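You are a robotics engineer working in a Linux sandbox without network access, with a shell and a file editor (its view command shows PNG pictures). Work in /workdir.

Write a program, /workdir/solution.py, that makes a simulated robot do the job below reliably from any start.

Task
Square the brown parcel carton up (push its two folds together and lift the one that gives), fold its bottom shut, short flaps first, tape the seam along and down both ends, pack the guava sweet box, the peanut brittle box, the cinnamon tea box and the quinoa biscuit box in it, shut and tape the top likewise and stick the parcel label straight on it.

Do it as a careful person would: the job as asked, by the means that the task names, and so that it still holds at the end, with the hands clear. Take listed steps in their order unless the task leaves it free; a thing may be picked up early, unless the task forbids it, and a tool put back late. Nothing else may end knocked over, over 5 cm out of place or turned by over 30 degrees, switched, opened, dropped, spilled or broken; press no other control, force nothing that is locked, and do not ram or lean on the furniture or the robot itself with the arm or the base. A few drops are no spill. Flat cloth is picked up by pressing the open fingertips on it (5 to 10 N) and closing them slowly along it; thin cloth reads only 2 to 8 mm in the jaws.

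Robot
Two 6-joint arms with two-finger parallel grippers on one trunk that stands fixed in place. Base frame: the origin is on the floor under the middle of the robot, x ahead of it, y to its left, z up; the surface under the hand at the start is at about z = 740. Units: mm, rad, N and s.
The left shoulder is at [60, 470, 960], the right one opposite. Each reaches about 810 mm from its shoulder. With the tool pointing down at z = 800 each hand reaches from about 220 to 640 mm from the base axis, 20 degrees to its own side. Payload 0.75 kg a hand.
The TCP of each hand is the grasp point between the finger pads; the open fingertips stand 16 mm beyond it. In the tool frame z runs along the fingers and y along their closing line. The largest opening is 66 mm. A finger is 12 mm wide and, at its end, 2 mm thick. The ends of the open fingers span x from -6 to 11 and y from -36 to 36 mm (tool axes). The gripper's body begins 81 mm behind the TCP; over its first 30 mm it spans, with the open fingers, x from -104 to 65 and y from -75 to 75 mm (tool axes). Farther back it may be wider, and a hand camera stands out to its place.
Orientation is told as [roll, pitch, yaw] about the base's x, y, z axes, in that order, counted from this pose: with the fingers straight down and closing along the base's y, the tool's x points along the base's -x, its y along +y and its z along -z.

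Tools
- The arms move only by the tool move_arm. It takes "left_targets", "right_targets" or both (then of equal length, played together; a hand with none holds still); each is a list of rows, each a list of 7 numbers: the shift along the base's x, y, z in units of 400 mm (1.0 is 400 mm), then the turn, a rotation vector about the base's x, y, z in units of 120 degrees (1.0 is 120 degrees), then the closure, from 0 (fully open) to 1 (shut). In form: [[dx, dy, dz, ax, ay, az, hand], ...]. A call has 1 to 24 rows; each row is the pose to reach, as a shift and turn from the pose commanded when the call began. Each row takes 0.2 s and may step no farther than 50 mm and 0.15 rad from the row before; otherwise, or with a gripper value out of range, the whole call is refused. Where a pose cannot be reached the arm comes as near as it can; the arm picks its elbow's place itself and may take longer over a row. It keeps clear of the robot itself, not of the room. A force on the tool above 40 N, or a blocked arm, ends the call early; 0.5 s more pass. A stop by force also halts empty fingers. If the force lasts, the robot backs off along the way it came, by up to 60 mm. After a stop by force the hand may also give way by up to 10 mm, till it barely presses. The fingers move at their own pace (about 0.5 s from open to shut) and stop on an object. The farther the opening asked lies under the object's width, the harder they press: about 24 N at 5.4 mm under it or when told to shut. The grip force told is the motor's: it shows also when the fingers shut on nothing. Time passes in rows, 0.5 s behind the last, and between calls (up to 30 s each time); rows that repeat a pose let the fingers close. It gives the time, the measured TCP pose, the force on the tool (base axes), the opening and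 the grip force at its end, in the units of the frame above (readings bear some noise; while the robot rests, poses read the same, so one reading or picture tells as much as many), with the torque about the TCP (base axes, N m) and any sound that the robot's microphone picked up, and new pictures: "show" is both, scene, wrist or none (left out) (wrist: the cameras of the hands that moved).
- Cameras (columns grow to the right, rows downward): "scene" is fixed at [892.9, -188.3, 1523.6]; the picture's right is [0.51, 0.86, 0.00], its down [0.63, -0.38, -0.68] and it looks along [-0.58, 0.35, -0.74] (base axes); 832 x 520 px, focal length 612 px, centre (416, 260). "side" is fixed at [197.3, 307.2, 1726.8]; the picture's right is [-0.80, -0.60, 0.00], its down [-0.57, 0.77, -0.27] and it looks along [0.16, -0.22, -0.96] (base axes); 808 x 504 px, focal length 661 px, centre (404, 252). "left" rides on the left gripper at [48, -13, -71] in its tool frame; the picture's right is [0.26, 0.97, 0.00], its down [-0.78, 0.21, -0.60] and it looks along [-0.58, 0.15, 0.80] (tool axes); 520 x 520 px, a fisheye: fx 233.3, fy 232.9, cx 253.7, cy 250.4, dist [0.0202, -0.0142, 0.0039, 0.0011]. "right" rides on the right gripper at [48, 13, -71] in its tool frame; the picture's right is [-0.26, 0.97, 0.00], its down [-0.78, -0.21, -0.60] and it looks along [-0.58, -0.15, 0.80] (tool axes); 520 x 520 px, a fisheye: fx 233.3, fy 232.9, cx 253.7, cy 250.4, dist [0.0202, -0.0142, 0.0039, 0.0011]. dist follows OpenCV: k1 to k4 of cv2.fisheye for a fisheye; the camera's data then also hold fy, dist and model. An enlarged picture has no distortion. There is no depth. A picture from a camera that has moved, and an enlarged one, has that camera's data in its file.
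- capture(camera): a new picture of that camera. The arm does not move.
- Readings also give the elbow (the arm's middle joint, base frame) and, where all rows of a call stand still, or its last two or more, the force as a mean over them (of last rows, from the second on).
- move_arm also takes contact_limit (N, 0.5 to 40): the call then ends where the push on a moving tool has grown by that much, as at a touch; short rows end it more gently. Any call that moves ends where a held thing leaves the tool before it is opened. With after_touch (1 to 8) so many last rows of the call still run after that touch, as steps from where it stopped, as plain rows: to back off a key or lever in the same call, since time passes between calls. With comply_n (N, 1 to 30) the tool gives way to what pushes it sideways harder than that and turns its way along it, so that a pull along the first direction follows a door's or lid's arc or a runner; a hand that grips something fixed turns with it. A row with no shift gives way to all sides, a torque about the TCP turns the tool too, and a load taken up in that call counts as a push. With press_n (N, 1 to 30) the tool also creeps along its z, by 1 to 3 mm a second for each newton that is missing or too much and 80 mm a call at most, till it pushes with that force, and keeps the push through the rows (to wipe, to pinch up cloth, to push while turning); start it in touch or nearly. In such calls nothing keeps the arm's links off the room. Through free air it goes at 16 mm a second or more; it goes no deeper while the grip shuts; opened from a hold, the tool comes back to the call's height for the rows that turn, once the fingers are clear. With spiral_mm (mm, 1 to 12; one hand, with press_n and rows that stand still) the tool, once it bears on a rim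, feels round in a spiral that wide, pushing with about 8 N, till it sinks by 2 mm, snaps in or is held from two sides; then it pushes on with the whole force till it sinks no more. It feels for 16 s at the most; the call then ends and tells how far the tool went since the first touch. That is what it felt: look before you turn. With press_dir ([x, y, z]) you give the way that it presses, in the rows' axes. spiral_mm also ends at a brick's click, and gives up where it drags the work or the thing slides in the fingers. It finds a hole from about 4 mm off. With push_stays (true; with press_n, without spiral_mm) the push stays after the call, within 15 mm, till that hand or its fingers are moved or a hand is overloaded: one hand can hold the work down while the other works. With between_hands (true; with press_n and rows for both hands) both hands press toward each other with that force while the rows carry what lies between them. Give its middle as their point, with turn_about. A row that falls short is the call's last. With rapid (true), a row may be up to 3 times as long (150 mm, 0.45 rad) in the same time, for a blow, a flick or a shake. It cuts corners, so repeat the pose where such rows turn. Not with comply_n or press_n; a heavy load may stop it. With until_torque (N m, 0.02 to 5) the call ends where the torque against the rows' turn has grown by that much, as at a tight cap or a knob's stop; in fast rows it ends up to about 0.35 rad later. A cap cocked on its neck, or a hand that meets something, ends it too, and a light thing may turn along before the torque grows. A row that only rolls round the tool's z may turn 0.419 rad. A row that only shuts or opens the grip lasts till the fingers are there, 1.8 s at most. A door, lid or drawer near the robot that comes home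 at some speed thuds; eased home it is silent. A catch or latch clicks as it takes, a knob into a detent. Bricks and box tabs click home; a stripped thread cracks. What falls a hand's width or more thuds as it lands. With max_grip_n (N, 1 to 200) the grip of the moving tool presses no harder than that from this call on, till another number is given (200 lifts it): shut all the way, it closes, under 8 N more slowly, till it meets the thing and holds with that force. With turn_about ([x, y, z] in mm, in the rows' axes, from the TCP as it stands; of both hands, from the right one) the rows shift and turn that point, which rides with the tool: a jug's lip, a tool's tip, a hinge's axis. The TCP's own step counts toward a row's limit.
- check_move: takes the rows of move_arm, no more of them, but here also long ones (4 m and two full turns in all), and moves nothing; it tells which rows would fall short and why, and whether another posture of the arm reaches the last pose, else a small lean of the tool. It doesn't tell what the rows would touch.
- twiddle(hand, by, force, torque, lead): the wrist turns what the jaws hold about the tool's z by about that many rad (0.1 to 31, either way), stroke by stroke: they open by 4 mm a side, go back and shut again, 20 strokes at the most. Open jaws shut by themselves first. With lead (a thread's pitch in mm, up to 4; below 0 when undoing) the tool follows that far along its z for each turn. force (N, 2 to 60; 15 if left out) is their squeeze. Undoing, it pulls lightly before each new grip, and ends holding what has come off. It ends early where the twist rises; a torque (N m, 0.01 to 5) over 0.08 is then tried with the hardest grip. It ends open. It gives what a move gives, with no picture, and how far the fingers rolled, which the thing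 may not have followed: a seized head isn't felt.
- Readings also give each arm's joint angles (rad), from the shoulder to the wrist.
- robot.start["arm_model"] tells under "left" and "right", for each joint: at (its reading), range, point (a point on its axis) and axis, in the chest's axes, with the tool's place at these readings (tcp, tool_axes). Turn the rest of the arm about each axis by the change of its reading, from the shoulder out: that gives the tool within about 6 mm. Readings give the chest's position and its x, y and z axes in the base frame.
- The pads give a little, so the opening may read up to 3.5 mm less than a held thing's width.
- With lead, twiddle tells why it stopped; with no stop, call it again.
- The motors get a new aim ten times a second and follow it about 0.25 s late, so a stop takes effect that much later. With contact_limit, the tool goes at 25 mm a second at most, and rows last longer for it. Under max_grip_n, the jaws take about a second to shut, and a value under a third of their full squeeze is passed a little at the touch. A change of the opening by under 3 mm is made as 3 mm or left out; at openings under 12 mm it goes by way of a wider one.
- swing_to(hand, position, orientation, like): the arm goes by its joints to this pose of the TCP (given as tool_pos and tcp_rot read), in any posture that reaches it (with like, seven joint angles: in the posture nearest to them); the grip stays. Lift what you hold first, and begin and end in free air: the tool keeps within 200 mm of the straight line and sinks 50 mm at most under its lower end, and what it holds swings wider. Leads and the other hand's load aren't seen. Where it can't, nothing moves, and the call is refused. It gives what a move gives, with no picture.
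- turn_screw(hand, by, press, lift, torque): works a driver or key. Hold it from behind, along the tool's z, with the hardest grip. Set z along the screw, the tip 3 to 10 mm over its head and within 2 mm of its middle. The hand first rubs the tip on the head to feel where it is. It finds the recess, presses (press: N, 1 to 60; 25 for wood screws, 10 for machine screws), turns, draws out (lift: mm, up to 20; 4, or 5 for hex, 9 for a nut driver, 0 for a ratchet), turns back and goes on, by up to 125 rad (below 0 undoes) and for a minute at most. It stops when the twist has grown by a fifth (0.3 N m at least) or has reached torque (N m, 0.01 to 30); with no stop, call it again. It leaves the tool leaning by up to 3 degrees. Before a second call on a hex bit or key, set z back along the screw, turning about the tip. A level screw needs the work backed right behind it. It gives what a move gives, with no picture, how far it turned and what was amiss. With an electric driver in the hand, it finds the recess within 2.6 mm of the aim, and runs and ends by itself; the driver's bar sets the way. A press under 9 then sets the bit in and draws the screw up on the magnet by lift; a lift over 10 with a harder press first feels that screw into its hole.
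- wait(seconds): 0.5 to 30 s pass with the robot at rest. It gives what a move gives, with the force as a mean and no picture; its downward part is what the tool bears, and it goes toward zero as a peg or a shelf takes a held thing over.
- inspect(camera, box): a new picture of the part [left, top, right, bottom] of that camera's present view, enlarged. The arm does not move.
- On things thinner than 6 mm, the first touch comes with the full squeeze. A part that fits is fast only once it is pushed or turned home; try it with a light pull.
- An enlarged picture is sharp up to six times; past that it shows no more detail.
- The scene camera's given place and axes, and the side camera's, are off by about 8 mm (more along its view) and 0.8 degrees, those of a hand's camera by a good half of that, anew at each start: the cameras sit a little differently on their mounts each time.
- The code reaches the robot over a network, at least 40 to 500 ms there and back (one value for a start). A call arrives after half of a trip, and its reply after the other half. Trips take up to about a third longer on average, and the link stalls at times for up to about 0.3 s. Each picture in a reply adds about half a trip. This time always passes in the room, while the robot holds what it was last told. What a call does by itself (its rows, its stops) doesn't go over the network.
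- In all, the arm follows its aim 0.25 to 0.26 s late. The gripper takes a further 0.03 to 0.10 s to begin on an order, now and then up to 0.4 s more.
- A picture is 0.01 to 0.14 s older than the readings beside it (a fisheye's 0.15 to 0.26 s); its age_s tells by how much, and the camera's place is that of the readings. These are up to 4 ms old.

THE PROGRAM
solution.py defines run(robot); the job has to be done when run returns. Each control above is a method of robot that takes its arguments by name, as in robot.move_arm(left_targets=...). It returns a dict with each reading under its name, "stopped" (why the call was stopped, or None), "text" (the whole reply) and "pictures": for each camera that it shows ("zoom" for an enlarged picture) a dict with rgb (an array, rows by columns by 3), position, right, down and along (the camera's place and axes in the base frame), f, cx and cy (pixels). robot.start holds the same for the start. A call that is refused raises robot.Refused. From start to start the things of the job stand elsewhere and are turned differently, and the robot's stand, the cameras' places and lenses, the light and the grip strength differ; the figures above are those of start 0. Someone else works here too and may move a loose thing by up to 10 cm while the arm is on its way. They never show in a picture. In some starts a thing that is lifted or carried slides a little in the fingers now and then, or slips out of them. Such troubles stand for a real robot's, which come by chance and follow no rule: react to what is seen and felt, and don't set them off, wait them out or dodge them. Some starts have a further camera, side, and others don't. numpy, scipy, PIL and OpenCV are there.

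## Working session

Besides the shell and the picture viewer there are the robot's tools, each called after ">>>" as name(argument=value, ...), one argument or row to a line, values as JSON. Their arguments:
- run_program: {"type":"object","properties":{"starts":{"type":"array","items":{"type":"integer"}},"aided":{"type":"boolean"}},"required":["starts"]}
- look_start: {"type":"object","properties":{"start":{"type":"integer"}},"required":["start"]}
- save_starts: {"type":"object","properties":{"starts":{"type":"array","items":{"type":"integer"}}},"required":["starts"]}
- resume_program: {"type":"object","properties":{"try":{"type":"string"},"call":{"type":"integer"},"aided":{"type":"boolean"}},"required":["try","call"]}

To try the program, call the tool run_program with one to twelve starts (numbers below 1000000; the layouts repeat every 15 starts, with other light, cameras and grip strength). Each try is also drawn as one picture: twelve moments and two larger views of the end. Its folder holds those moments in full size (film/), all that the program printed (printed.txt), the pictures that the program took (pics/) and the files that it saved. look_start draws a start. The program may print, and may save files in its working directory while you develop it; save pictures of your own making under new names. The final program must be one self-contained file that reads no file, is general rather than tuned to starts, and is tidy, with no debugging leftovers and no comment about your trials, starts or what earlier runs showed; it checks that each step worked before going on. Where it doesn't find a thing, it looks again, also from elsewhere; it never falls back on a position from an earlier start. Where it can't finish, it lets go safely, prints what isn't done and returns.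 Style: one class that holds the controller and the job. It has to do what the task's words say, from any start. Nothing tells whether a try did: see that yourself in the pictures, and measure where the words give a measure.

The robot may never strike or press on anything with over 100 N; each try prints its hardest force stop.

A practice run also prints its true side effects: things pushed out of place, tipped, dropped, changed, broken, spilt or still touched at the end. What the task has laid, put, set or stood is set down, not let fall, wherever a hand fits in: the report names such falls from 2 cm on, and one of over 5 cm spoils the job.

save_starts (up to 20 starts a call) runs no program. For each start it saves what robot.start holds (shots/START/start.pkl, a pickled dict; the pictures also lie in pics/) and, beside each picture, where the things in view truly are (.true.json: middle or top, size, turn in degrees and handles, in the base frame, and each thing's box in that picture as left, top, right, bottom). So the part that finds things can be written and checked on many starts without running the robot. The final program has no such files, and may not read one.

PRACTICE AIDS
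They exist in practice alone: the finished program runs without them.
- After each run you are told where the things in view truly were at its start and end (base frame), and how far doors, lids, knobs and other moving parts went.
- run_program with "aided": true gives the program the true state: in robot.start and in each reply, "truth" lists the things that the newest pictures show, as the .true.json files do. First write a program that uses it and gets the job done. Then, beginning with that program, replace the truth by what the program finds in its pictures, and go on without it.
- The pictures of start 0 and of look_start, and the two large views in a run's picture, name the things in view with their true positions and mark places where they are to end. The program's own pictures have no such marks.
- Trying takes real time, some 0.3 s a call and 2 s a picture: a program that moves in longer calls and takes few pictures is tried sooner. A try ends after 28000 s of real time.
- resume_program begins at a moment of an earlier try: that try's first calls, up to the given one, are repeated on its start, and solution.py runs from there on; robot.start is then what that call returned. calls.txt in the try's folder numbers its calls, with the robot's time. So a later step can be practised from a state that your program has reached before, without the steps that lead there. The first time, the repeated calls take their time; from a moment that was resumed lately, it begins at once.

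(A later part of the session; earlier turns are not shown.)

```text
truly, at the start (base frame, mm): brown parcel carton middle [387.0, 307.0, 742.0], turned -94.0 degrees; guava sweet box middle [353.0, -47.0, 768.0], turned -91.0 degrees; brown parcel carton inside top [342.0, 310.0, 818.0], turned -94.0 degrees; peanut brittle box middle [352.0, -159.0, 766.0], turned -91.0 degrees; cinnamon tea box middle [439.0, -48.0, 769.0], turned -91.0 degrees; quinoa biscuit box middle [438.0, -160.0, 767.0], turned -91.0 degrees; parcel label middle [536.0, -28.0, 815.0], turned -91.0 degrees; brown parcel carton left wall middle [389.0, 342.0, 748.0], turned to 2.0 degrees (shut 90.0, open 0.0); brown parcel carton left bottom flap middle [304.0, 348.0, 748.0], turned to 0.0 degrees (shut 90.0, open 0.0); brown parcel carton left top flap middle [474.0, 337.0, 748.0], turned to 0.0 degrees (shut 90.0, open 0.0); brown parcel carton front bottom flap middle [298.0, 313.0, 742.0], turned to 0.0 degrees (shut 90.0, open 0.0); brown parcel carton front top flap middle [476.0, 302.0, 742.0], turned to 0.0 degrees (shut 90.0, open 0.0); goods board middle [395.0, -103.0, 744.0], turned -91.0 degrees; brown parcel carton back bottom flap middle [289.0, 163.0, 751.0], turned to 0.0 degrees (shut 90.0, open 0.0); brown parcel carton back wall middle [378.0, 158.0, 751.0], turned to 178.0 degrees (shut 90.0, open 0.0); red tape gun middle [450.0, 577.0, 769.0], turned 1.0 degrees
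truly, at the end (base frame, mm): brown parcel carton middle [489.0, 243.0, 792.0], turned -102.0 degrees; guava sweet box middle [467.0, 291.0, 766.0], turned 74.0 degrees; brown parcel carton inside top [414.0, 258.0, 748.0], turned -102.0 degrees; peanut brittle box middle [451.0, 209.0, 765.0], turned 86.0 degrees; cinnamon tea box middle [386.0, 315.0, 767.0], turned -101.0 degrees; quinoa biscuit box middle [360.0, 227.0, 765.0], turned 74.0 degrees; parcel label middle [387.0, 263.0, 845.0], turned -12.0 degrees; brown parcel carton left top flap middle [429.0, 328.0, 839.0], turned to 90.0 degrees (shut 90.0, open 0.0); brown parcel carton back top flap middle [375.0, 262.0, 843.0], turned to 90.3 degrees (shut 90.0, open 0.0); brown parcel carton front top flap middle [451.0, 250.0, 843.0], turned to 90.2 degrees (shut 90.0, open 0.0); brown parcel carton back wall middle [337.0, 270.0, 792.0], turned to 91.5 degrees (shut 90.0, open 0.0); brown parcel carton left wall middle [436.0, 366.0, 792.0], turned to 88.5 degrees (shut 90.0, open 0.0); brown parcel carton right top flap middle [397.0, 184.0, 839.0], turned to 90.0 degrees (shut 90.0, open 0.0); brown parcel carton left bottom flap middle [429.0, 328.0, 745.0], turned to 89.7 degrees (shut 90.0, open 0.0); brown parcel carton back bottom flap middle [375.0, 262.0, 742.0], turned to 90.0 degrees (shut 90.0, open 0.0); brown parcel carton right wall middle [390.0, 147.0, 792.0], turned to 88.5 degrees (shut 90.0, open 0.0)
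truly, parts that move: brown parcel carton left wall turns from 90 (shut) to 0 (open) degrees: 2 at the start, 2 to 135 on the way, 88.5 at the end; brown parcel carton left bottom flap turns from 90 (shut) to 0 (open) degrees: 0 at the start, 0 to 142 on the way, 89.7 at the end; brown parcel carton left top flap turns from 90 (shut) to 0 (open) degrees: 0 at the start, -0.6 to 132.6 on the way, 90 at the end; brown parcel carton front bottom flap turns from 90 (shut) to 0 (open) degrees: 0 at the start, -0.3 to 90.3 on the way, 90 at the end; brown parcel carton front top flap turns from 90 (shut) to 0 (open) degrees: 0 at the start, -5.2 to 90.3 on the way, 90.2 at the end; brown parcel carton back bottom flap turns from 90 (shut) to 0 (open) degrees: 0 at the start, -4.2 to 90.3 on the way, 90 at the end; brown parcel carton back wall turns from 90 (shut) to 0 (open) degrees: 178 at the start, 45 to 178 on the way, 91.5 at the end; brown parcel carton back top flap turns from 90 (shut) to 0 (open) degrees: 0 at the start, -1.5 to 90.3 on the way, 90.3 at the end
 535 !! stopped in row 9 (left hand): the held thing left the tool; the commanded pose is now the measured one
 726 TROUBLE the label seems to have moved [('take_label', 96), ('take_label', 1607), ('confirm', 946)]
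 789 END stage 24 t=1823

start 33: the program ran to its end; ended at 2630 s after 1080 calls; force stops 3, the hardest at 42 N; side effects: none; picture: runs/077_start33/film.png
truly, at the start (base frame, mm): brown parcel carton middle [495.0, 248.0, 742.0], turned -102.0 degrees; guava sweet box middle [401.0, -147.0, 768.0], turned -88.0 degrees; brown parcel carton inside top [451.0, 257.0, 818.0], turned -102.0 degrees; peanut brittle box middle [405.0, -259.0, 766.0], turned -88.0 degrees; cinnamon tea box middle [487.0, -143.0, 769.0], turned -88.0 degrees; quinoa biscuit box middle [491.0, -255.0, 767.0], turned -88.0 degrees; parcel label middle [618.0, -75.0, 815.0], turned -117.0 degrees; brown parcel carton back bottom flap middle [376.0, 120.0, 751.0], turned to 0.0 degrees (shut 90.0, open 0.0); brown parcel carton back wall middle [463.0, 101.0, 751.0], turned to 178.0 degrees (shut 90.0, open 0.0); brown parcel carton front bottom flap middle [408.0, 267.0, 742.0], turned to 0.0 degrees (shut 90.0, open 0.0); goods board middle [446.0, -201.0, 744.0], turned -88.0 degrees; brown parcel carton left bottom flap middle [419.0, 300.0, 748.0], turned to 0.0 degrees (shut 90.0, open 0.0); brown parcel carton left wall middle [502.0, 282.0, 748.0], turned to 2.0 degrees (shut 90.0, open 0.0); brown parcel carton back top flap middle [550.0, 83.0, 751.0], turned to 0.0 degrees (shut 90.0, open 0.0); brown parcel carton front top flap middle [582.0, 229.0, 742.0], turned to 0.0 degrees (shut 90.0, open 0.0); brown parcel carton left top flap middle [585.0, 264.0, 748.0], turned to 0.0 degrees (shut 90.0, open 0.0)
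truly, at the end (base frame, mm): brown parcel carton middle [495.0, 305.0, 792.0], turned -103.0 degrees; guava sweet box middle [465.0, 365.0, 766.0], turned 82.0 degrees; brown parcel carton inside top [420.0, 323.0, 748.0], turned -103.0 degrees; peanut brittle box middle [448.0, 284.0, 764.0], turned -97.0 degrees; cinnamon tea box middle [408.0, 383.0, 767.0], turned -98.0 degrees; quinoa biscuit box middle [387.0, 306.0, 764.0], turned -98.0 degrees; parcel label middle [388.0, 334.0, 842.0], turned 165.0 degrees; brown parcel carton back top flap middle [381.0, 326.0, 844.0], turned to 87.9 degrees (shut 90.0, open 0.0); brown parcel carton left top flap middle [437.0, 391.0, 837.0], turned to 92.7 degrees (shut 90.0, open 0.0); brown parcel carton front top flap middle [457.0, 314.0, 843.0], turned to 90.5 degrees (shut 90.0, open 0.0); brown parcel carton back wall middle [344.0, 334.0, 792.0], turned to 92.2 degrees (shut 90.0, open 0.0); brown parcel carton right top flap middle [401.0, 248.0, 837.0], turned to 93.1 degrees (shut 90.0, open 0.0); brown parcel carton left wall middle [444.0, 429.0, 792.0], turned to 87.8 degrees (shut 90.0, open 0.0); brown parcel carton right wall middle [394.0, 211.0, 792.0], turned to 87.8 degrees (shut 90.0, open 0.0); brown parcel carton back bottom flap middle [381.0, 326.0, 742.0], turned to 90.0 degrees (shut 90.0, open 0.0); brown parcel carton left bottom flap middle [437.0, 391.0, 745.0], turned to 89.7 degrees (shut 90.0, open 0.0)
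truly, parts that move: brown parcel carton back bottom flap turns from 90 (shut) to 0 (open) degrees: 0 at the start, -5.4 to 90.3 on the way, 90 at the end; brown parcel carton back wall turns from 90 (shut) to 0 (open) degrees: 178 at the start, 45 to 178 on the way, 92.2 at the end; brown parcel carton front bottom flap turns from 90 (shut) to 0 (open) degrees: 0 at the start, -0.1 to 90.3 on the way, 90 at the end; brown parcel carton left bottom flap turns from 90 (shut) to 0 (open) degrees: 0 at the start, 0 to 143.6 on the way, 89.7 at the end; brown parcel carton left wall turns from 90 (shut) to 0 (open) degrees: 2 at the start, 2 to 135 on the way, 87.8 at the end; brown parcel carton back top flap turns from 90 (shut) to 0 (open) degrees: 0 at the start, -1.4 to 90.3 on the way, 87.9 at the end; brown parcel carton front top flap turns from 90 (shut) to 0 (open) degrees: 0 at the start, -5.9 to 90.7 on the way, 90.5 at the end; brown parcel carton left top flap turns from 90 (shut) to 0 (open) degrees: 0 at the start, -0.6 to 132.5 on the way, 92.7 at the end
 296 !! stopped in row 1 (left hand): the force on the tool passed its limit at 40 N (the readings are from after the stop); the commanded pose is now the measured one
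 296 TROUBLE a move was cut short (stopped in row 1 (left hand): the force on the tool passed its limit at 40 N (the readings are from after the stop); the commanded pose is now the measured one) [('<
 300 !! stopped in row 7 (left hand): the force on the tool passed its limit at 42 N (the readings are from after the stop); the commanded pose is now the measured one
 300 TROUBLE a move was cut short (stopped in row 7 (left hand): the force on the tool passed its limit at 42 N (the readings are from after the stop); the commanded pose is now the measured one) [('w
 347 TROUBLE the guava sweet box seems to have moved [('<lambda>', 1751), ('pack', 1552), ('carry', 1499)]
 453 TROUBLE the cinnamon tea box seems to have moved [('<lambda>', 1751), ('pack', 1552), ('carry', 1499)]
 679 !! stopped in row 6 (left hand): the held thing left the tool; the commanded pose is now the measured one
 680 TROUBLE the gun has slipped from the left hand [('tape', 1405), ('put_back', 1692), ('travel', 684)]
 686 TROUBLE a move was cut short (out of reach) [('tape', 1398), ('taped', 1324), ('locate', 927)]
 702 TROUBLE the gun seems to have moved [('tape', 1400), ('take_gun', 1356), ('confirm', 946)]
 718 !! stopped in row 12 (left hand): the force on the tool passed its limit at 40 N (the readings are from after the stop); the commanded pose is now the measured one
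 718 TROUBLE a move was cut short (stopped in row 12 (left hand): the force on the tool passed its limit at 40 N (the readings are from after the stop); the commanded pose is now the measured one) [('
 741 TROUBLE the tape gun has shifted in the hand [('tape', 1402), ('see_gun', 89), ('see_gun', 1388)]
 784 TROUBLE a move was cut short (out of reach) [('tape', 1404), ('tape_right', 1447), ('travel', 684)]
1077 FAILED stick it on straight it does not come out right
1080 END stage 23 t=2630

start 34: the program ran to its end; ended at 351 s after 111 calls; force stops 0; side effects: none; picture: runs/077_start34/film.png
truly, at the start (base frame, mm): brown parcel carton middle [486.0, 323.0, 742.0], turned -109.0 degrees; guava sweet box middle [361.0, -20.0, 768.0], turned -84.0 degrees; brown parcel carton inside top [444.0, 338.0, 818.0], turned -109.0 degrees; peanut brittle box middle [372.0, -132.0, 766.0], turned -84.0 degrees; cinnamon tea box middle [446.0, -12.0, 769.0], turned -84.0 degrees; quinoa biscuit box middle [457.0, -123.0, 767.0], turned -84.0 degrees; parcel label middle [576.0, 3.0, 815.0], turned -82.0 degrees; brown parcel carton left wall middle [497.0, 356.0, 748.0], turned to 2.0 degrees (shut 90.0, open 0.0); brown parcel carton left bottom flap middle [417.0, 384.0, 748.0], turned to 0.0 degrees (shut 90.0, open 0.0); goods board middle [409.0, -72.0, 744.0], turned -84.0 degrees; brown parcel carton front bottom flap middle [402.0, 352.0, 742.0], turned to 0.0 degrees (shut 90.0, open 0.0); brown parcel carton left top flap middle [578.0, 329.0, 748.0], turned to 0.0 degrees (shut 90.0, open 0.0); brown parcel carton front top flap middle [570.0, 294.0, 742.0], turned to 0.0 degrees (shut 90.0, open 0.0); brown parcel carton back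 wall middle [437.0, 182.0, 751.0], turned to 178.0 degrees (shut 90.0, open 0.0); brown parcel carton back bottom flap middle [353.0, 211.0, 751.0], turned to 0.0 degrees (shut 90.0, open 0.0); brown parcel carton back top flap middle [521.0, 153.0, 751.0], turned to 0.0 degrees (shut 90.0, open 0.0)
truly, at the end (base frame, mm): brown parcel carton middle [360.0, 253.0, 742.0], turned -132.0 degrees; guava sweet box middle [341.0, -55.0, 768.0], turned -76.0 degrees; brown parcel carton inside top [327.0, 282.0, 818.0], turned -132.0 degrees; peanut brittle box middle [367.0, -163.0, 766.0], turned -76.0 degrees; cinnamon tea box middle [424.0, -34.0, 769.0], turned -76.0 degrees; quinoa biscuit box middle [451.0, -143.0, 767.0], turned -76.0 degrees; parcel label middle [576.0, 3.0, 815.0], turned -82.0 degrees; brown parcel carton left bottom flap middle [321.0, 335.0, 748.0], turned to 0.0 degrees (shut 90.0, open 0.0); brown parcel carton front bottom flap middle [294.0, 312.0, 742.0], turned to 0.0 degrees (shut 90.0, open 0.0); brown parcel carton left wall middle [384.0, 279.0, 748.0], turned to 2.0 degrees (shut 90.0, open 0.0); brown parcel carton back bottom flap middle [194.0, 201.0, 751.0], turned to -0.0 degrees (shut 90.0, open 0.0); brown parcel carton left top flap middle [447.0, 222.0, 748.0], turned to 0.1 degrees (shut 90.0, open 0.0); brown parcel carton front top flap middle [426.0, 193.0, 742.0], turned to 0.0 degrees (shut 90.0, open 0.0); brown parcel carton back wall middle [260.0, 141.0, 751.0], turned to 178.0 degrees (shut 90.0, open 0.0)
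truly, parts that move: brown parcel carton left wall turns from 90 (shut) to 0 (open) degrees: 2 at the start, 2 to 2 on the way, 2 at the end; brown parcel carton left bottom flap turns from 90 (shut) to 0 (open) degrees: 0 at the start, 0 to 0 on the way, 0 at the end; brown parcel carton front bottom flap turns from 90 (shut) to 0 (open) degrees: 0 at the start, 0 to 0 on the way, 0 at the end; brown parcel carton left top flap turns from 90 (shut) to 0 (open) degrees: 0 at the start, 0 to 0.1 on the way, 0.1 at the end; brown parcel carton front top flap turns from 90 (shut) to 0 (open) degrees: 0 at the start, 0 to 0 on the way, 0 at the end; brown parcel carton back wall turns from 90 (shut) to 0 (open) degrees: 178 at the start, 178 to 178 on the way, 178 at the end; brown parcel carton back bottom flap turns from 90 (shut) to 0 (open) degrees: 0 at the start, 0 to 0 on the way, -0 at the end; brown parcel carton back top flap turns from 90 (shut) to 0 (open) degrees: 0 at the start, 0 to 0 on the way, -0 at the end
  85 TROUBLE the hands have no room to slide the carton [('square', 1030), ('slide', 86), ('slide', 1062)]
  89 TROUBLE the hands have no room to slide the carton [('square', 1030), ('slide', 86), ('slide', 1062)]
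  93 TROUBLE the hands have no room to slide the carton [('square', 1030), ('slide', 86), ('slide', 1062)]
  97 TROUBLE the hands have no room to slide the carton [('square', 1030), ('slide', 86), ('slide', 1062)]
 101 TROUBLE the hands have no room to slide the carton [('square', 1030), ('slide', 86), ('slide', 1062)]
 105 TROUBLE the hands have no room to slide the carton [('square', 1030), ('slide', 86), ('slide', 1062)]
 109 TROUBLE the hands have no room to slide the carton [('square', 1030), ('slide', 86), ('slide', 1062)]
 109 FAILED square the carton the hands have no room to slide the carton
 111 END stage 1 t=351

start 35: the program ran to its end; ended at 2335 s after 914 calls; force stops 1, the hardest at 40 N; side effects: parcel biscuits was dropped, not set down; quinoa biscuit box was let fall 7 cm into its place; picture: runs/077_start35/film.png
truly, at the start (base frame, mm): brown parcel carton middle [430.0, 385.0, 742.0], turned -73.0 degrees; guava sweet box middle [405.0, -127.0, 768.0], turned 81.0 degrees; brown parcel carton inside top [388.0, 371.0, 818.0], turned -73.0 degrees; peanut brittle box middle [423.0, -16.0, 766.0], turned 81.0 degrees; cinnamon tea box middle [320.0, -113.0, 769.0], turned 81.0 degrees; quinoa biscuit box middle [338.0, -3.0, 767.0], turned 81.0 degrees; parcel label middle [544.0, 32.0, 815.0], turned -77.0 degrees; goods board middle [371.0, -65.0, 744.0], turned 81.0 degrees; brown parcel carton left wall middle [420.0, 418.0, 748.0], turned to 2.0 degrees (shut 90.0, open 0.0); brown parcel carton left bottom flap middle [339.0, 393.0, 748.0], turned to 0.0 degrees (shut 90.0, open 0.0); brown parcel carton front bottom flap middle [345.0, 358.0, 742.0], turned to 0.0 degrees (shut 90.0, open 0.0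); brown parcel carton left top flap middle [501.0, 443.0, 748.0], turned to 0.0 degrees (shut 90.0, open 0.0); brown parcel carton front top flap middle [515.0, 411.0, 742.0], turned to 0.0 degrees (shut 90.0, open 0.0); brown parcel carton back bottom flap middle [390.0, 215.0, 751.0], turned to 0.0 degrees (shut 90.0, open 0.0); brown parcel carton back wall middle [475.0, 241.0, 751.0], turned to 178.0 degrees (shut 90.0, open 0.0); label feeder middle [569.0, 38.0, 777.0], turned -77.0 degrees
truly, at the end (base frame, mm): brown parcel carton middle [492.0, 242.0, 792.0], turned -103.0 degrees; guava sweet box middle [470.0, 290.0, 766.0], turned 78.0 degrees; brown parcel carton inside top [417.0, 259.0, 748.0], turned -103.0 degrees; peanut brittle box middle [454.0, 211.0, 764.0], turned -96.0 degrees; cinnamon tea box middle [389.0, 301.0, 767.0], turned -102.0 degrees; quinoa biscuit box middle [358.0, 234.0, 783.0], turned -102.0 degrees; parcel label middle [382.0, 267.0, 845.0], turned 166.0 degrees; brown parcel carton left top flap middle [434.0, 329.0, 839.0], turned to 89.9 degrees (shut 90.0, open 0.0); brown parcel carton back top flap middle [379.0, 264.0, 843.0], turned to 90.2 degrees (shut 90.0, open 0.0); brown parcel carton front top flap middle [455.0, 250.0, 843.0], turned to 90.2 degrees (shut 90.0, open 0.0); brown parcel carton back wall middle [341.0, 272.0, 792.0], turned to 91.4 degrees (shut 90.0, open 0.0); brown parcel carton left wall middle [441.0, 366.0, 792.0], turned to 88.6 degrees (shut 90.0, open 0.0); brown parcel carton right top flap middle [400.0, 185.0, 839.0], turned to 89.9 degrees (shut 90.0, open 0.0); brown parcel carton left bottom flap middle [434.0, 329.0, 745.0], turned to 89.7 degrees (shut 90.0, open 0.0);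 brown parcel carton back bottom flap middle [379.0, 264.0, 742.0], turned to 90.0 degrees (shut 90.0, open 0.0); brown parcel carton right wall middle [392.0, 148.0, 792.0], turned to 88.6 degrees (shut 90.0, open 0.0)
truly, parts that move: brown parcel carton left wall turns from 90 (shut) to 0 (open) degrees: 2 at the start, 2 to 135 on the way, 88.6 at the end; brown parcel carton left bottom flap turns from 90 (shut) to 0 (open) degrees: 0 at the start, -1.3 to 143.8 on the way, 89.7 at the end; brown parcel carton front bottom flap turns from 90 (shut) to 0 (open) degrees: 0 at the start, -0.2 to 90.3 on the way, 90 at the end; brown parcel carton left top flap turns from 90 (shut) to 0 (open) degrees: 0 at the start, -0.7 to 132.5 on the way, 89.9 at the end; brown parcel carton front top flap turns from 90 (shut) to 0 (open) degrees: 0 at the start, -5.6 to 90.3 on the way, 90.2 at the end; brown parcel carton back bottom flap turns from 90 (shut) to 0 (open) degrees: 0 at the start, -4.6 to 90.3 on the way, 90 at the end; brown parcel carton back wall turns from 90 (shut) to 0 (open) degrees: 178 at the start, 45 to 178 on the way, 91.4 at the end; brown parcel carton back top flap turns from 90 (shut) to 0 (open) degrees: 0 at the start, -2.7 to 90.3 on the way, 90.2 at the end
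 410 TROUBLE the guava sweet box seems to have moved [('<lambda>', 1751), ('pack', 1549), ('hand_over', 1571)]
 442 TROUBLE the guava sweet box seems to have moved [('<lambda>', 1751), ('pack', 1552), ('carry', 1499)]
 533 !! stopped in row 5 (right hand): the held thing left the tool; the commanded pose is now the measured one
 534 TROUBLE the cinnamon tea box has slipped from the right hand [('<lambda>', 1751), ('pack', 1549), ('hand_over', 1571)]
 547 TROUBLE the cinnamon tea box seems to have moved [('<lambda>', 1751), ('pack', 1552), ('carry', 1499)]
 560 TROUBLE the cinnamon tea box seems to have moved [('<lambda>', 1751), ('pack', 1549), ('hand_over', 1571)]
 573 !! stopped in row 6 (right hand): the force on the tool passed its limit at 40 N (the readings are from after the stop); the commanded pose is now the measured one
 573 TROUBLE a move was cut short (stopped in row 6 (right hand): the force on the tool passed its limit at 40 N (the readings are from after the stop); the commanded pose is now the measured one) [('
 733 !! stopped in row 7 (left hand): the held thing left the tool; the commanded pose is now the measured one
 734 TROUBLE the gun has slipped from the left hand [('tape', 1400), ('take_gun', 1365), ('move', 490)]
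 767 TROUBLE a move was cut short (out of reach) [('tape', 1404), ('tape_right', 1447), ('travel', 684)]
 914 END stage 24 t=2334

start 36: the program ran to its end; ended at 1870 s after 821 calls; force stops 0; side effects: none; picture: runs/077_start36/film.png
truly, at the start (base frame, mm): brown parcel carton middle [367.0, 319.0, 742.0], turned -59.0 degrees; guava sweet box middle [309.0, -248.0, 768.0], turned 11.0 degrees; brown parcel carton inside top [329.0, 295.0, 818.0], turned -59.0 degrees; peanut brittle box middle [419.0, -227.0, 766.0], turned 11.0 degrees; cinnamon tea box middle [293.0, -163.0, 769.0], turned 11.0 degrees; quinoa biscuit box middle [403.0, -142.0, 767.0], turned 11.0 degrees; parcel label middle [529.0, -78.0, 815.0], turned -90.0 degrees; brown parcel carton left wall middle [349.0, 349.0, 748.0], turned to 2.0 degrees (shut 90.0, open 0.0); brown parcel carton left top flap middle [421.0, 393.0, 748.0], turned to 0.0 degrees (shut 90.0, open 0.0); brown parcel carton front top flap middle [443.0, 365.0, 742.0], turned to 0.0 degrees (shut 90.0, open 0.0); brown parcel carton left bottom flap middle [276.0, 305.0, 748.0], turned to 0.0 degrees (shut 90.0, open 0.0); brown parcel carton front bottom flap middle [291.0, 272.0, 742.0], turned to 0.0 degrees (shut 90.0, open 0.0); brown parcel carton back wall middle [445.0, 191.0, 751.0], turned to 178.0 degrees (shut 90.0, open 0.0); brown parcel carton back top flap middle [521.0, 237.0, 751.0], turned to 0.0 degrees (shut 90.0, open 0.0); brown parcel carton back bottom flap middle [369.0, 144.0, 751.0], turned to 0.0 degrees (shut 90.0, open 0.0); goods board middle [356.0, -195.0, 744.0], turned 11.0 degrees
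truly, at the end (base frame, mm): brown parcel carton middle [478.0, 242.0, 792.0], turned -104.0 degrees; guava sweet box middle [460.0, 289.0, 766.0], turned 74.0 degrees; brown parcel carton inside top [404.0, 261.0, 748.0], turned -104.0 degrees; peanut brittle box middle [436.0, 208.0, 765.0], turned -96.0 degrees; quinoa biscuit box middle [351.0, 240.0, 765.0], turned -106.0 degrees; parcel label middle [372.0, 267.0, 845.0], turned -13.0 degrees; brown parcel carton left top flap middle [422.0, 330.0, 839.0], turned to 90.0 degrees (shut 90.0, open 0.0); brown parcel carton back top flap middle [365.0, 266.0, 843.0], turned to 90.3 degrees (shut 90.0, open 0.0); brown parcel carton front top flap middle [441.0, 252.0, 843.0], turned to 90.2 degrees (shut 90.0, open 0.0); brown parcel carton back wall middle [328.0, 275.0, 792.0], turned to 92.0 degrees (shut 90.0, open 0.0); brown parcel carton left wall middle [430.0, 367.0, 792.0], turned to 88.0 degrees (shut 90.0, open 0.0); brown parcel carton right top flap middle [384.0, 188.0, 839.0], turned to 90.0 degrees (shut 90.0, open 0.0); brown parcel carton left bottom flap middle [422.0, 330.0, 745.0], turned to 89.7 degrees (shut 90.0, open 0.0); brown parcel carton back bottom flap middle [365.0, 266.0, 742.0], turned to 90.0 degrees (shut 90.0, open 0.0); brown parcel carton right wall middle [376.0, 150.0, 792.0], turned to 88.0 degrees (shut 90.0, open 0.0); brown parcel carton front bottom flap middle [441.0, 252.0, 742.0], turned to 90.0 degrees (shut 90.0, open 0.0)
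truly, parts that move: brown parcel carton left wall turns from 90 (shut) to 0 (open) degrees: 2 at the start, 2 to 135 on the way, 88 at the end; brown parcel carton left top flap turns from 90 (shut) to 0 (open) degrees: 0 at the start, -0.4 to 132.5 on the way, 90 at the end; brown parcel carton front top flap turns from 90 (shut) to 0 (open) degrees: 0 at the start, -5 to 90.3 on the way, 90.2 at the end; brown parcel carton left bottom flap turns from 90 (shut) to 0 (open) degrees: 0 at the start, 0 to 141 on the way, 89.7 at the end; brown parcel carton front bottom flap turns from 90 (shut) to 0 (open) degrees: 0 at the start, 0 to 90.3 on the way, 90 at the end; brown parcel carton back wall turns from 90 (shut) to 0 (open) degrees: 178 at the start, 45 to 178 on the way, 92 at the end; brown parcel carton back top flap turns from 90 (shut) to 0 (open) degrees: 0 at the start, -1.5 to 90.3 on the way, 90.3 at the end; brown parcel carton back bottom flap turns from 90 (shut) to 0 (open) degrees: 0 at the start, -3.1 to 90.3 on the way, 90 at the end
 748 TROUBLE the label cannot be found [('take_label', 96), ('take_label', 1602), ('locate', 931)]
 759 TROUBLE the label seems to have moved [('take_label', 96), ('take_label', 1607), ('confirm', 946)]
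 821 END stage 24 t=1870

start 37: the program ran to its end; ended at 1472 s after 652 calls; force stops 0; side effects: none; picture: runs/077_start37/film.png
truly, at the start (base frame, mm): brown parcel carton middle [376.0, 266.0, 742.0], turned -52.0 degrees; guava sweet box middle [370.0, -262.0, 768.0], turned 72.0 degrees; brown parcel carton inside top [340.0, 238.0, 818.0], turned -52.0 degrees; peanut brittle box middle [404.0, -156.0, 766.0], turned 72.0 degrees; cinnamon tea box middle [288.0, -236.0, 769.0], turned 72.0 degrees; quinoa biscuit box middle [322.0, -130.0, 767.0], turned 72.0 degrees; parcel label middle [526.0, -71.0, 815.0], turned -81.0 degrees; brown parcel carton left wall middle [354.0, 293.0, 748.0], turned to 2.0 degrees (shut 90.0, open 0.0); brown parcel carton left bottom flap middle [287.0, 241.0, 748.0], turned to 0.0 degrees (shut 90.0, open 0.0); brown parcel carton front bottom flap middle [306.0, 211.0, 742.0], turned to 0.0 degrees (shut 90.0, open 0.0); brown parcel carton left top flap middle [420.0, 346.0, 748.0], turned to 0.0 degrees (shut 90.0, open 0.0); brown parcel carton front top flap middle [445.0, 321.0, 742.0], turned to 0.0 degrees (shut 90.0, open 0.0); brown parcel carton back wall middle [468.0, 148.0, 751.0], turned to 178.0 degrees (shut 90.0, open 0.0); brown parcel carton back bottom flap middle [399.0, 93.0, 751.0], turned to 0.0 degrees (shut 90.0, open 0.0); brown parcel carton back top flap middle [538.0, 203.0, 751.0], turned to 0.0 degrees (shut 90.0, open 0.0); goods board middle [346.0, -196.0, 744.0], turned 72.0 degrees
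truly, at the end (base frame, mm): brown parcel carton middle [495.0, 237.0, 792.0], turned -101.0 degrees; guava sweet box middle [469.0, 273.0, 766.0], turned 79.0 degrees; brown parcel carton inside top [420.0, 251.0, 748.0], turned -101.0 degrees; peanut brittle box middle [462.0, 193.0, 780.0], turned -101.0 degrees; cinnamon tea box middle [390.0, 305.0, 767.0], turned 79.0 degrees; quinoa biscuit box middle [370.0, 220.0, 765.0], turned -101.0 degrees; parcel label middle [526.0, -71.0, 815.0], turned -81.0 degrees; brown parcel carton back top flap middle [343.0, 262.0, 881.0], turned to -1.4 degrees (shut 90.0, open 0.0); brown parcel carton left top flap middle [434.0, 324.0, 852.0], turned to 70.7 degrees (shut 90.0, open 0.0); brown parcel carton front top flap middle [496.0, 237.0, 881.0], turned to -1.4 degrees (shut 90.0, open 0.0); brown parcel carton back wall middle [344.0, 262.0, 792.0], turned to 91.4 degrees (shut 90.0, open 0.0); brown parcel carton left wall middle [440.0, 360.0, 792.0], turned to 88.6 degrees (shut 90.0, open 0.0); brown parcel carton right top flap middle [405.0, 175.0, 852.0], turned to 70.1 degrees (shut 90.0, open 0.0); brown parcel carton left bottom flap middle [434.0, 322.0, 745.0], turned to 89.7 degrees (shut 90.0, open 0.0); brown parcel carton back bottom flap middle [381.0, 255.0, 742.0], turned to 90.0 degrees (shut 90.0, open 0.0); goods board middle [346.0, -196.0, 744.0], turned 72.0 degrees
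truly, parts that move: brown parcel carton left wall turns from 90 (shut) to 0 (open) degrees: 2 at the start, 2 to 135 on the way, 88.6 at the end; brown parcel carton left bottom flap turns from 90 (shut) to 0 (open) degrees: 0 at the start, 0 to 141.5 on the way, 89.7 at the end; brown parcel carton front bottom flap turns from 90 (shut) to 0 (open) degrees: 0 at the start, -0.8 to 90.3 on the way, 90 at the end; brown parcel carton left top flap turns from 90 (shut) to 0 (open) degrees: 0 at the start, -0.7 to 132.5 on the way, 70.7 at the end; brown parcel carton front top flap turns from 90 (shut) to 0 (open) degrees: 0 at the start, -4.6 to 3.1 on the way, -1.4 at the end; brown parcel carton back wall turns from 90 (shut) to 0 (open) degrees: 178 at the start, 45 to 178 on the way, 91.4 at the end; brown parcel carton back bottom flap turns from 90 (shut) to 0 (open) degrees: 0 at the start, -5.6 to 90.3 on the way, 90 at the end; brown parcel carton back top flap turns from 90 (shut) to 0 (open) degrees: 0 at the start, -1.4 to 2.7 on the way, -1.4 at the end
 646 FAILED crease the top's right flap it does not come out right
 652 END stage 17 t=1472

start 38: the program ran to its end; ended at 1685 s after 742 calls; force stops 0; side effects: none; picture: runs/077_start38/film.png
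truly, at the start (base frame, mm): brown parcel carton middle [523.0, 269.0, 742.0], turned -120.0 degrees; guava sweet box middle [429.0, -81.0, 768.0], turned -111.0 degrees; brown parcel carton inside top [484.0, 291.0, 818.0], turned -120.0 degrees; peanut brittle box middle [389.0, -186.0, 766.0], turned -111.0 degrees; cinnamon tea box middle [509.0, -112.0, 769.0], turned -111.0 degrees; quinoa biscuit box middle [469.0, -217.0, 767.0], turned -111.0 degrees; parcel label middle [646.0, -82.0, 815.0], turned -88.0 degrees; brown parcel carton back bottom flap middle [371.0, 183.0, 751.0], turned to 0.0 degrees (shut 90.0, open 0.0); brown parcel carton front bottom flap middle [446.0, 313.0, 742.0], turned to 0.0 degrees (shut 90.0, open 0.0); brown parcel carton left bottom flap middle [466.0, 342.0, 748.0], turned to 0.0 degrees (shut 90.0, open 0.0); brown parcel carton right bottom flap middle [357.0, 151.0, 744.0], turned to -0.0 degrees (shut 90.0, open 0.0); brown parcel carton back wall middle [448.0, 139.0, 751.0], turned to 178.0 degrees (shut 90.0, open 0.0); goods board middle [449.0, -149.0, 744.0], turned -111.0 degrees; brown parcel carton left wall middle [540.0, 299.0, 748.0], turned to 2.0 degrees (shut 90.0, open 0.0); brown parcel carton right wall middle [431.0, 108.0, 744.0], turned to 2.0 degrees (shut 90.0, open 0.0); brown parcel carton back top flap middle [526.0, 95.0, 751.0], turned to 0.0 degrees (shut 90.0, open 0.0)
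truly, at the end (base frame, mm): brown parcel carton middle [487.0, 246.0, 792.0], turned -102.0 degrees; guava sweet box middle [463.0, 290.0, 766.0], turned -108.0 degrees; brown parcel carton inside top [412.0, 263.0, 748.0], turned -102.0 degrees; peanut brittle box middle [448.0, 209.0, 765.0], turned 84.0 degrees; cinnamon tea box middle [386.0, 320.0, 767.0], turned -101.0 degrees; quinoa biscuit box middle [359.0, 238.0, 765.0], turned 73.0 degrees; parcel label middle [380.0, 271.0, 845.0], turned -13.0 degrees; brown parcel carton left top flap middle [428.0, 333.0, 839.0], turned to 89.9 degrees (shut 90.0, open 0.0); brown parcel carton back top flap middle [373.0, 268.0, 843.0], turned to 90.3 degrees (shut 90.0, open 0.0); brown parcel carton front top flap middle [450.0, 255.0, 843.0], turned to 90.2 degrees (shut 90.0, open 0.0); brown parcel carton back wall middle [336.0, 276.0, 792.0], turned to 91.3 degrees (shut 90.0, open 0.0); brown parcel carton left wall middle [436.0, 371.0, 792.0], turned to 88.7 degrees (shut 90.0, open 0.0); brown parcel carton right top flap middle [395.0, 190.0, 839.0], turned to 89.9 degrees (shut 90.0, open 0.0); brown parcel carton left bottom flap middle [428.0, 333.0, 745.0], turned to 89.7 degrees (shut 90.0, open 0.0); brown parcel carton back bottom flap middle [373.0, 268.0, 742.0], turned to 90.0 degrees (shut 90.0, open 0.0); brown parcel carton right wall middle [387.0, 152.0, 792.0], turned to 88.7 degrees (shut 90.0, open 0.0)
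truly, parts that move: brown parcel carton back bottom flap turns from 90 (shut) to 0 (open) degrees: 0 at the start, -5.6 to 90.3 on the way, 90 at the end; brown parcel carton front bottom flap turns from 90 (shut) to 0 (open) degrees: 0 at the start, 0 to 90.3 on the way, 90 at the end; brown parcel carton left bottom flap turns from 90 (shut) to 0 (open) degrees: 0 at the start, 0 to 142.4 on the way, 89.7 at the end; brown parcel carton right bottom flap turns from 90 (shut) to 0 (open) degrees: -0 at the start, -0 to 141.8 on the way, 89.7 at the end; brown parcel carton back wall turns from 90 (shut) to 0 (open) degrees: 178 at the start, 45 to 178 on the way, 91.3 at the end; brown parcel carton left wall turns from 90 (shut) to 0 (open) degrees: 2 at the start, 2 to 135 on the way, 88.7 at the end; brown parcel carton right wall turns from 90 (shut) to 0 (open) degrees: 2 at the start, 2 to 135 on the way, 88.7 at the end; brown parcel carton back top flap turns from 90 (shut) to 0 (open) degrees: 0 at the start, -1.5 to 90.3 on the way, 90.3 at the end
 418 TROUBLE the cinnamon tea box seems to have moved [('<lambda>', 1751), ('pack', 1549), ('hand_over', 1571)]
 450 TROUBLE the cinnamon tea box seems to have moved [('<lambda>', 1751), ('pack', 1552), ('carry', 1499)]
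 742 END stage 24 t=1685

start 39: the program ran to its end; ended at 1513 s after 508 calls; force stops 0; side effects: none; picture: runs/077_start39/film.png
truly, at the start (base frame, mm): brown parcel carton middle [466.0, 259.0, 742.0], turned -86.0 degrees; guava sweet box middle [451.0, -200.0, 768.0], turned 86.0 degrees; brown parcel carton inside top [421.0, 256.0, 818.0], turned -86.0 degrees; peanut brittle box middle [459.0, -88.0, 766.0], turned 86.0 degrees; cinnamon tea box middle [365.0, -193.0, 769.0], turned 86.0 degrees; quinoa biscuit box middle [373.0, -81.0, 767.0], turned 86.0 degrees; parcel label middle [584.0, -68.0, 815.0], turned -90.0 degrees; brown parcel carton left bottom flap middle [379.0, 288.0, 748.0], turned to 0.0 degrees (shut 90.0, open 0.0); brown parcel carton left wall middle [463.0, 294.0, 748.0], turned to 2.0 degrees (shut 90.0, open 0.0); brown parcel carton front bottom flap middle [377.0, 253.0, 742.0], turned to 0.0 degrees (shut 90.0, open 0.0); goods board middle [412.0, -140.0, 744.0], turned 86.0 degrees; brown parcel carton left top flap middle [548.0, 300.0, 748.0], turned to 0.0 degrees (shut 90.0, open 0.0); brown parcel carton front top flap middle [554.0, 265.0, 742.0], turned to 0.0 degrees (shut 90.0, open 0.0); brown parcel carton back bottom flap middle [387.0, 104.0, 751.0], turned to 0.0 degrees (shut 90.0, open 0.0); brown parcel carton back wall middle [476.0, 110.0, 751.0], turned to 178.0 degrees (shut 90.0, open 0.0); red tape gun middle [505.0, 536.0, 769.0], turned -6.0 degrees
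truly, at the end (base frame, mm): brown parcel carton middle [342.0, 282.0, 866.0], turned -94.0 degrees; guava sweet box middle [451.0, -200.0, 768.0], turned 86.0 degrees; brown parcel carton inside top [418.0, 276.0, 911.0], turned -94.0 degrees; peanut brittle box middle [459.0, -88.0, 766.0], turned 86.0 degrees; cinnamon tea box middle [365.0, -193.0, 769.0], turned 86.0 degrees; quinoa biscuit box middle [373.0, -81.0, 767.0], turned 86.0 degrees; parcel label middle [584.0, -68.0, 815.0], turned -90.0 degrees; brown parcel carton left bottom flap middle [422.0, 347.0, 913.0], turned to 90.0 degrees (shut 90.0, open 0.0); brown parcel carton front bottom flap middle [380.0, 279.0, 917.0], turned to 90.3 degrees (shut 90.0, open 0.0); brown parcel carton left wall middle [427.0, 385.0, 866.0], turned to 87.6 degrees (shut 90.0, open 0.0); brown parcel carton back bottom flap middle [456.0, 267.0, 917.0], turned to 90.2 degrees (shut 90.0, open 0.0); brown parcel carton right bottom flap middle [414.0, 200.0, 913.0], turned to 90.0 degrees (shut 90.0, open 0.0); brown parcel carton back wall middle [494.0, 264.0, 866.0], turned to 92.4 degrees (shut 90.0, open 0.0); brown parcel carton left top flap middle [427.0, 385.0, 782.0], turned to 0.0 degrees (shut 90.0, open 0.0); brown parcel carton front top flap middle [341.0, 282.0, 778.0], turned to -1.2 degrees (shut 90.0, open 0.0); brown parcel carton right wall middle [410.0, 162.0, 866.0], turned to 87.6 degrees (shut 90.0, open 0.0)
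truly, parts that move: brown parcel carton left bottom flap turns from 90 (shut) to 0 (open) degrees: 0 at the start, 0 to 142.6 on the way, 90 at the end; brown parcel carton left wall turns from 90 (shut) to 0 (open) degrees: 2 at the start, 2 to 135 on the way, 87.6 at the end; brown parcel carton front bottom flap turns from 90 (shut) to 0 (open) degrees: 0 at the start, -0.8 to 90.3 on the way, 90.3 at the end; brown parcel carton left top flap turns from 90 (shut) to 0 (open) degrees: 0 at the start, 0 to 0 on the way, 0 at the end; brown parcel carton front top flap turns from 90 (shut) to 0 (open) degrees: 0 at the start, -1.3 to 1.1 on the way, -1.2 at the end; brown parcel carton back bottom flap turns from 90 (shut) to 0 (open) degrees: 0 at the start, -3.5 to 90.3 on the way, 90.2 at the end; brown parcel carton back wall turns from 90 (shut) to 0 (open) degrees: 178 at the start, 45 to 178 on the way, 92.4 at the end; brown parcel carton right bottom flap turns from 90 (shut) to 0 (open) degrees: -0 at the start, -0 to 142.9 on the way, 90 at the end
 500 FAILED tape the bottom it does not come out right
 508 END stage 7 t=1513

start 40: the program ran to its end; ended at 2176 s after 938 calls; force stops 1, the hardest at 40 N; side effects: none; picture: runs/077_start40/film.png
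truly, at the start (base frame, mm): brown parcel carton middle [543.0, 303.0, 742.0], turned -96.0 degrees; guava sweet box middle [415.0, -50.0, 768.0], turned -85.0 degrees; brown parcel carton inside top [499.0, 308.0, 818.0], turned -96.0 degrees; peanut brittle box middle [425.0, -162.0, 766.0], turned -85.0 degrees; cinnamon tea box middle [501.0, -43.0, 769.0], turned -85.0 degrees; quinoa biscuit box middle [510.0, -154.0, 767.0], turned -85.0 degrees; parcel label middle [624.0, -91.0, 815.0], turned -74.0 degrees; goods board middle [463.0, -102.0, 744.0], turned -85.0 degrees; brown parcel carton left bottom flap middle [462.0, 347.0, 748.0], turned to 0.0 degrees (shut 90.0, open 0.0); brown parcel carton front bottom flap middle [455.0, 313.0, 742.0], turned to 0.0 degrees (shut 90.0, open 0.0); brown parcel carton back bottom flap middle [439.0, 163.0, 751.0], turned to 0.0 degrees (shut 90.0, open 0.0); brown parcel carton left wall middle [547.0, 338.0, 748.0], turned to 2.0 degrees (shut 90.0, open 0.0); brown parcel carton back wall middle [528.0, 154.0, 751.0], turned to 178.0 degrees (shut 90.0, open 0.0); label feeder middle [649.0, -84.0, 777.0], turned -74.0 degrees; brown parcel carton left top flap middle [631.0, 330.0, 748.0], turned to 0.0 degrees (shut 90.0, open 0.0); brown parcel carton front top flap middle [631.0, 294.0, 742.0], turned to 0.0 degrees (shut 90.0, open 0.0)
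truly, at the end (base frame, mm): brown parcel carton middle [490.0, 244.0, 792.0], turned -100.0 degrees; guava sweet box middle [466.0, 288.0, 766.0], turned 74.0 degrees; brown parcel carton inside top [415.0, 258.0, 748.0], turned -100.0 degrees; peanut brittle box middle [454.0, 207.0, 765.0], turned -95.0 degrees; cinnamon tea box middle [386.0, 314.0, 767.0], turned -99.0 degrees; quinoa biscuit box middle [362.0, 223.0, 765.0], turned -107.0 degrees; parcel label middle [383.0, 264.0, 845.0], turned -11.0 degrees; brown parcel carton left top flap middle [428.0, 330.0, 839.0], turned to 90.0 degrees (shut 90.0, open 0.0); brown parcel carton back top flap middle [376.0, 264.0, 843.0], turned to 90.3 degrees (shut 90.0, open 0.0); brown parcel carton front top flap middle [453.0, 251.0, 843.0], turned to 90.2 degrees (shut 90.0, open 0.0); brown parcel carton back wall middle [339.0, 271.0, 792.0], turned to 90.2 degrees (shut 90.0, open 0.0); brown parcel carton left wall middle [434.0, 368.0, 792.0], turned to 89.8 degrees (shut 90.0, open 0.0); brown parcel carton right top flap middle [401.0, 185.0, 839.0], turned to 90.0 degrees (shut 90.0, open 0.0); brown parcel carton left bottom flap middle [428.0, 330.0, 745.0], turned to 89.7 degrees (shut 90.0, open 0.0); brown parcel carton back bottom flap middle [376.0, 264.0, 742.0], turned to 90.0 degrees (shut 90.0, open 0.0); brown parcel carton right wall middle [395.0, 147.0, 792.0], turned to 89.8 degrees (shut 90.0, open 0.0)
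truly, parts that move: brown parcel carton left bottom flap turns from 90 (shut) to 0 (open) degrees: 0 at the start, 0 to 141.2 on the way, 89.7 at the end; brown parcel carton front bottom flap turns from 90 (shut) to 0 (open) degrees: 0 at the start, -0.3 to 90.3 on the way, 90 at the end; brown parcel carton back bottom flap turns from 90 (shut) to 0 (open) degrees: 0 at the start, -5.7 to 90.3 on the way, 90 at the end; brown parcel carton left wall turns from 90 (shut) to 0 (open) degrees: 2 at the start, 2 to 135 on the way, 89.8 at the end; brown parcel carton back wall turns from 90 (shut) to 0 (open) degrees: 178 at the start, 45 to 178 on the way, 90.2 at the end; brown parcel carton left top flap turns from 90 (shut) to 0 (open) degrees: 0 at the start, -0.8 to 132.5 on the way, 90 at the end; brown parcel carton front top flap turns from 90 (shut) to 0 (open) degrees: 0 at the start, -5.3 to 90.3 on the way, 90.2 at the end; brown parcel carton back top flap turns from 90 (shut) to 0 (open) degrees: 0 at the start, -1.4 to 90.3 on the way, 90.3 at the end
 406 TROUBLE the carton seems to have moved [('<lambda>', 1750), ('stand_up', 1147), ('confirm', 946)]
 588 !! stopped in row 6 (left hand): the held thing left the tool; the commanded pose is now the measured one
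 589 TROUBLE the quinoa biscuit box has slipped from the left hand [('<lambda>', 1751), ('pack', 1552), ('carry', 1507)]
 605 !! stopped in row 4 (left hand): the held thing left the tool; the commanded pose is now the measured one
 606 TROUBLE the quinoa biscuit box has slipped from the left hand [('<lambda>', 1751), ('pack', 1552), ('carry', 1506)]
 762 TROUBLE a move was cut short (out of reach) [('tape', 1404), ('tape_right', 1447), ('travel', 684)]
 826 !! stopped in row 18 (left hand): the held thing left the tool; the commanded pose is now the measured one
 827 TROUBLE the gun has slipped from the left hand [('tape', 1405), ('put_back', 1692), ('travel', 684)]
 834 TROUBLE a move was cut short (out of reach) [('tape', 1398), ('taped', 1324), ('locate', 927)]
 853 !! stopped in row 17 (left hand): the force on the tool passed its limit at 40 N (the readings are from after the stop); the commanded pose is now the measured one
 853 TROUBLE a move was cut short (stopped in row 17 (left hand): the force on the tool passed its limit at 40 N (the readings are from after the stop); the commanded pose is now the measured one) [('
 902 TROUBLE a move was cut short (out of reach) [('press_label', 98), ('press_label', 1642), ('locate', 927)]
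 938 END stage 24 t=2176

start 41: the program ran to its end; ended at 1198 s after 499 calls; force stops 0; side effects: none; picture: runs/077_start41/film.png
truly, at the start (base frame, mm): guava sweet box middle [328.0, -54.0, 768.0], turned -89.0 degrees; brown parcel carton inside top [328.0, 292.0, 818.0], turned -88.0 degrees; peanut brittle box middle [331.0, -166.0, 766.0], turned -89.0 degrees; cinnamon tea box middle [414.0, -52.0, 769.0], turned -89.0 degrees; quinoa biscuit box middle [417.0, -164.0, 767.0], turned -89.0 degrees; parcel label middle [533.0, -31.0, 815.0], turned -110.0 degrees; goods board middle [373.0, -109.0, 744.0], turned -89.0 degrees; brown parcel carton back bottom flap middle [289.0, 141.0, 751.0], turned to 0.0 degrees (shut 90.0, open 0.0); brown parcel carton back wall middle [378.0, 144.0, 751.0], turned to 178.0 degrees (shut 90.0, open 0.0); brown parcel carton left top flap middle [456.0, 332.0, 748.0], turned to 0.0 degrees (shut 90.0, open 0.0); brown parcel carton left wall middle [371.0, 329.0, 748.0], turned to 2.0 degrees (shut 90.0, open 0.0); brown parcel carton front top flap middle [461.0, 297.0, 742.0], turned to 0.0 degrees (shut 90.0, open 0.0); brown parcel carton right top flap middle [464.0, 112.0, 744.0], turned to -0.0 degrees (shut 90.0, open 0.0); brown parcel carton left bottom flap middle [286.0, 326.0, 748.0], turned to 0.0 degrees (shut 90.0, open 0.0); red tape gun middle [458.0, 601.0, 769.0], turned -14.0 degrees; brown parcel carton back top flap middle [466.0, 147.0, 751.0], turned to 0.0 degrees (shut 90.0, open 0.0)
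truly, at the end (base frame, mm): brown parcel carton middle [342.0, 273.0, 866.0], turned -97.0 degrees; guava sweet box middle [328.0, -54.0, 768.0], turned -89.0 degrees; brown parcel carton inside top [418.0, 264.0, 911.0], turned -97.0 degrees; peanut brittle box middle [331.0, -166.0, 766.0], turned -89.0 degrees; cinnamon tea box middle [414.0, -52.0, 769.0], turned -89.0 degrees; quinoa biscuit box middle [417.0, -164.0, 767.0], turned -89.0 degrees; parcel label middle [533.0, -31.0, 815.0], turned -110.0 degrees; brown parcel carton left bottom flap middle [426.0, 336.0, 913.0], turned to 90.0 degrees (shut 90.0, open 0.0); brown parcel carton front bottom flap middle [379.0, 269.0, 917.0], turned to 90.3 degrees (shut 90.0, open 0.0); brown parcel carton left wall middle [431.0, 374.0, 866.0], turned to 88.7 degrees (shut 90.0, open 0.0); brown parcel carton back bottom flap middle [456.0, 257.0, 917.0], turned to 90.2 degrees (shut 90.0, open 0.0); brown parcel carton right bottom flap middle [410.0, 189.0, 913.0], turned to 90.0 degrees (shut 90.0, open 0.0); brown parcel carton back wall middle [494.0, 252.0, 866.0], turned to 91.3 degrees (shut 90.0, open 0.0); brown parcel carton left top flap middle [431.0, 374.0, 782.0], turned to 0.0 degrees (shut 90.0, open 0.0); brown parcel carton front top flap middle [341.0, 273.0, 778.0], turned to -1.3 degrees (shut 90.0, open 0.0); brown parcel carton right wall middle [405.0, 152.0, 866.0], turned to 88.7 degrees (shut 90.0, open 0.0)
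truly, parts that move: brown parcel carton back bottom flap turns from 90 (shut) to 0 (open) degrees: 0 at the start, -4.5 to 90.3 on the way, 90.2 at the end; brown parcel carton back wall turns from 90 (shut) to 0 (open) degrees: 178 at the start, 45 to 178 on the way, 91.3 at the end; brown parcel carton left top flap turns from 90 (shut) to 0 (open) degrees: 0 at the start, 0 to 0 on the way, 0 at the end; brown parcel carton left wall turns from 90 (shut) to 0 (open) degrees: 2 at the start, 2 to 135 on the way, 88.7 at the end; brown parcel carton front top flap turns from 90 (shut) to 0 (open) degrees: 0 at the start, -1.8 to 3.6 on the way, -1.3 at the end; brown parcel carton right top flap turns from 90 (shut) to 0 (open) degrees: -0 at the start, -0 to -0 on the way, -0 at the end; brown parcel carton left bottom flap turns from 90 (shut) to 0 (open) degrees: 0 at the start, 0 to 141.4 on the way, 90 at the end; brown parcel carton back top flap turns from 90 (shut) to 0 (open) degrees: 0 at the start, 0 to 3.3 on the way, 1.2 at the end
 492 FAILED tape the bottom it does not come out right
 499 END stage 7 t=1198
```

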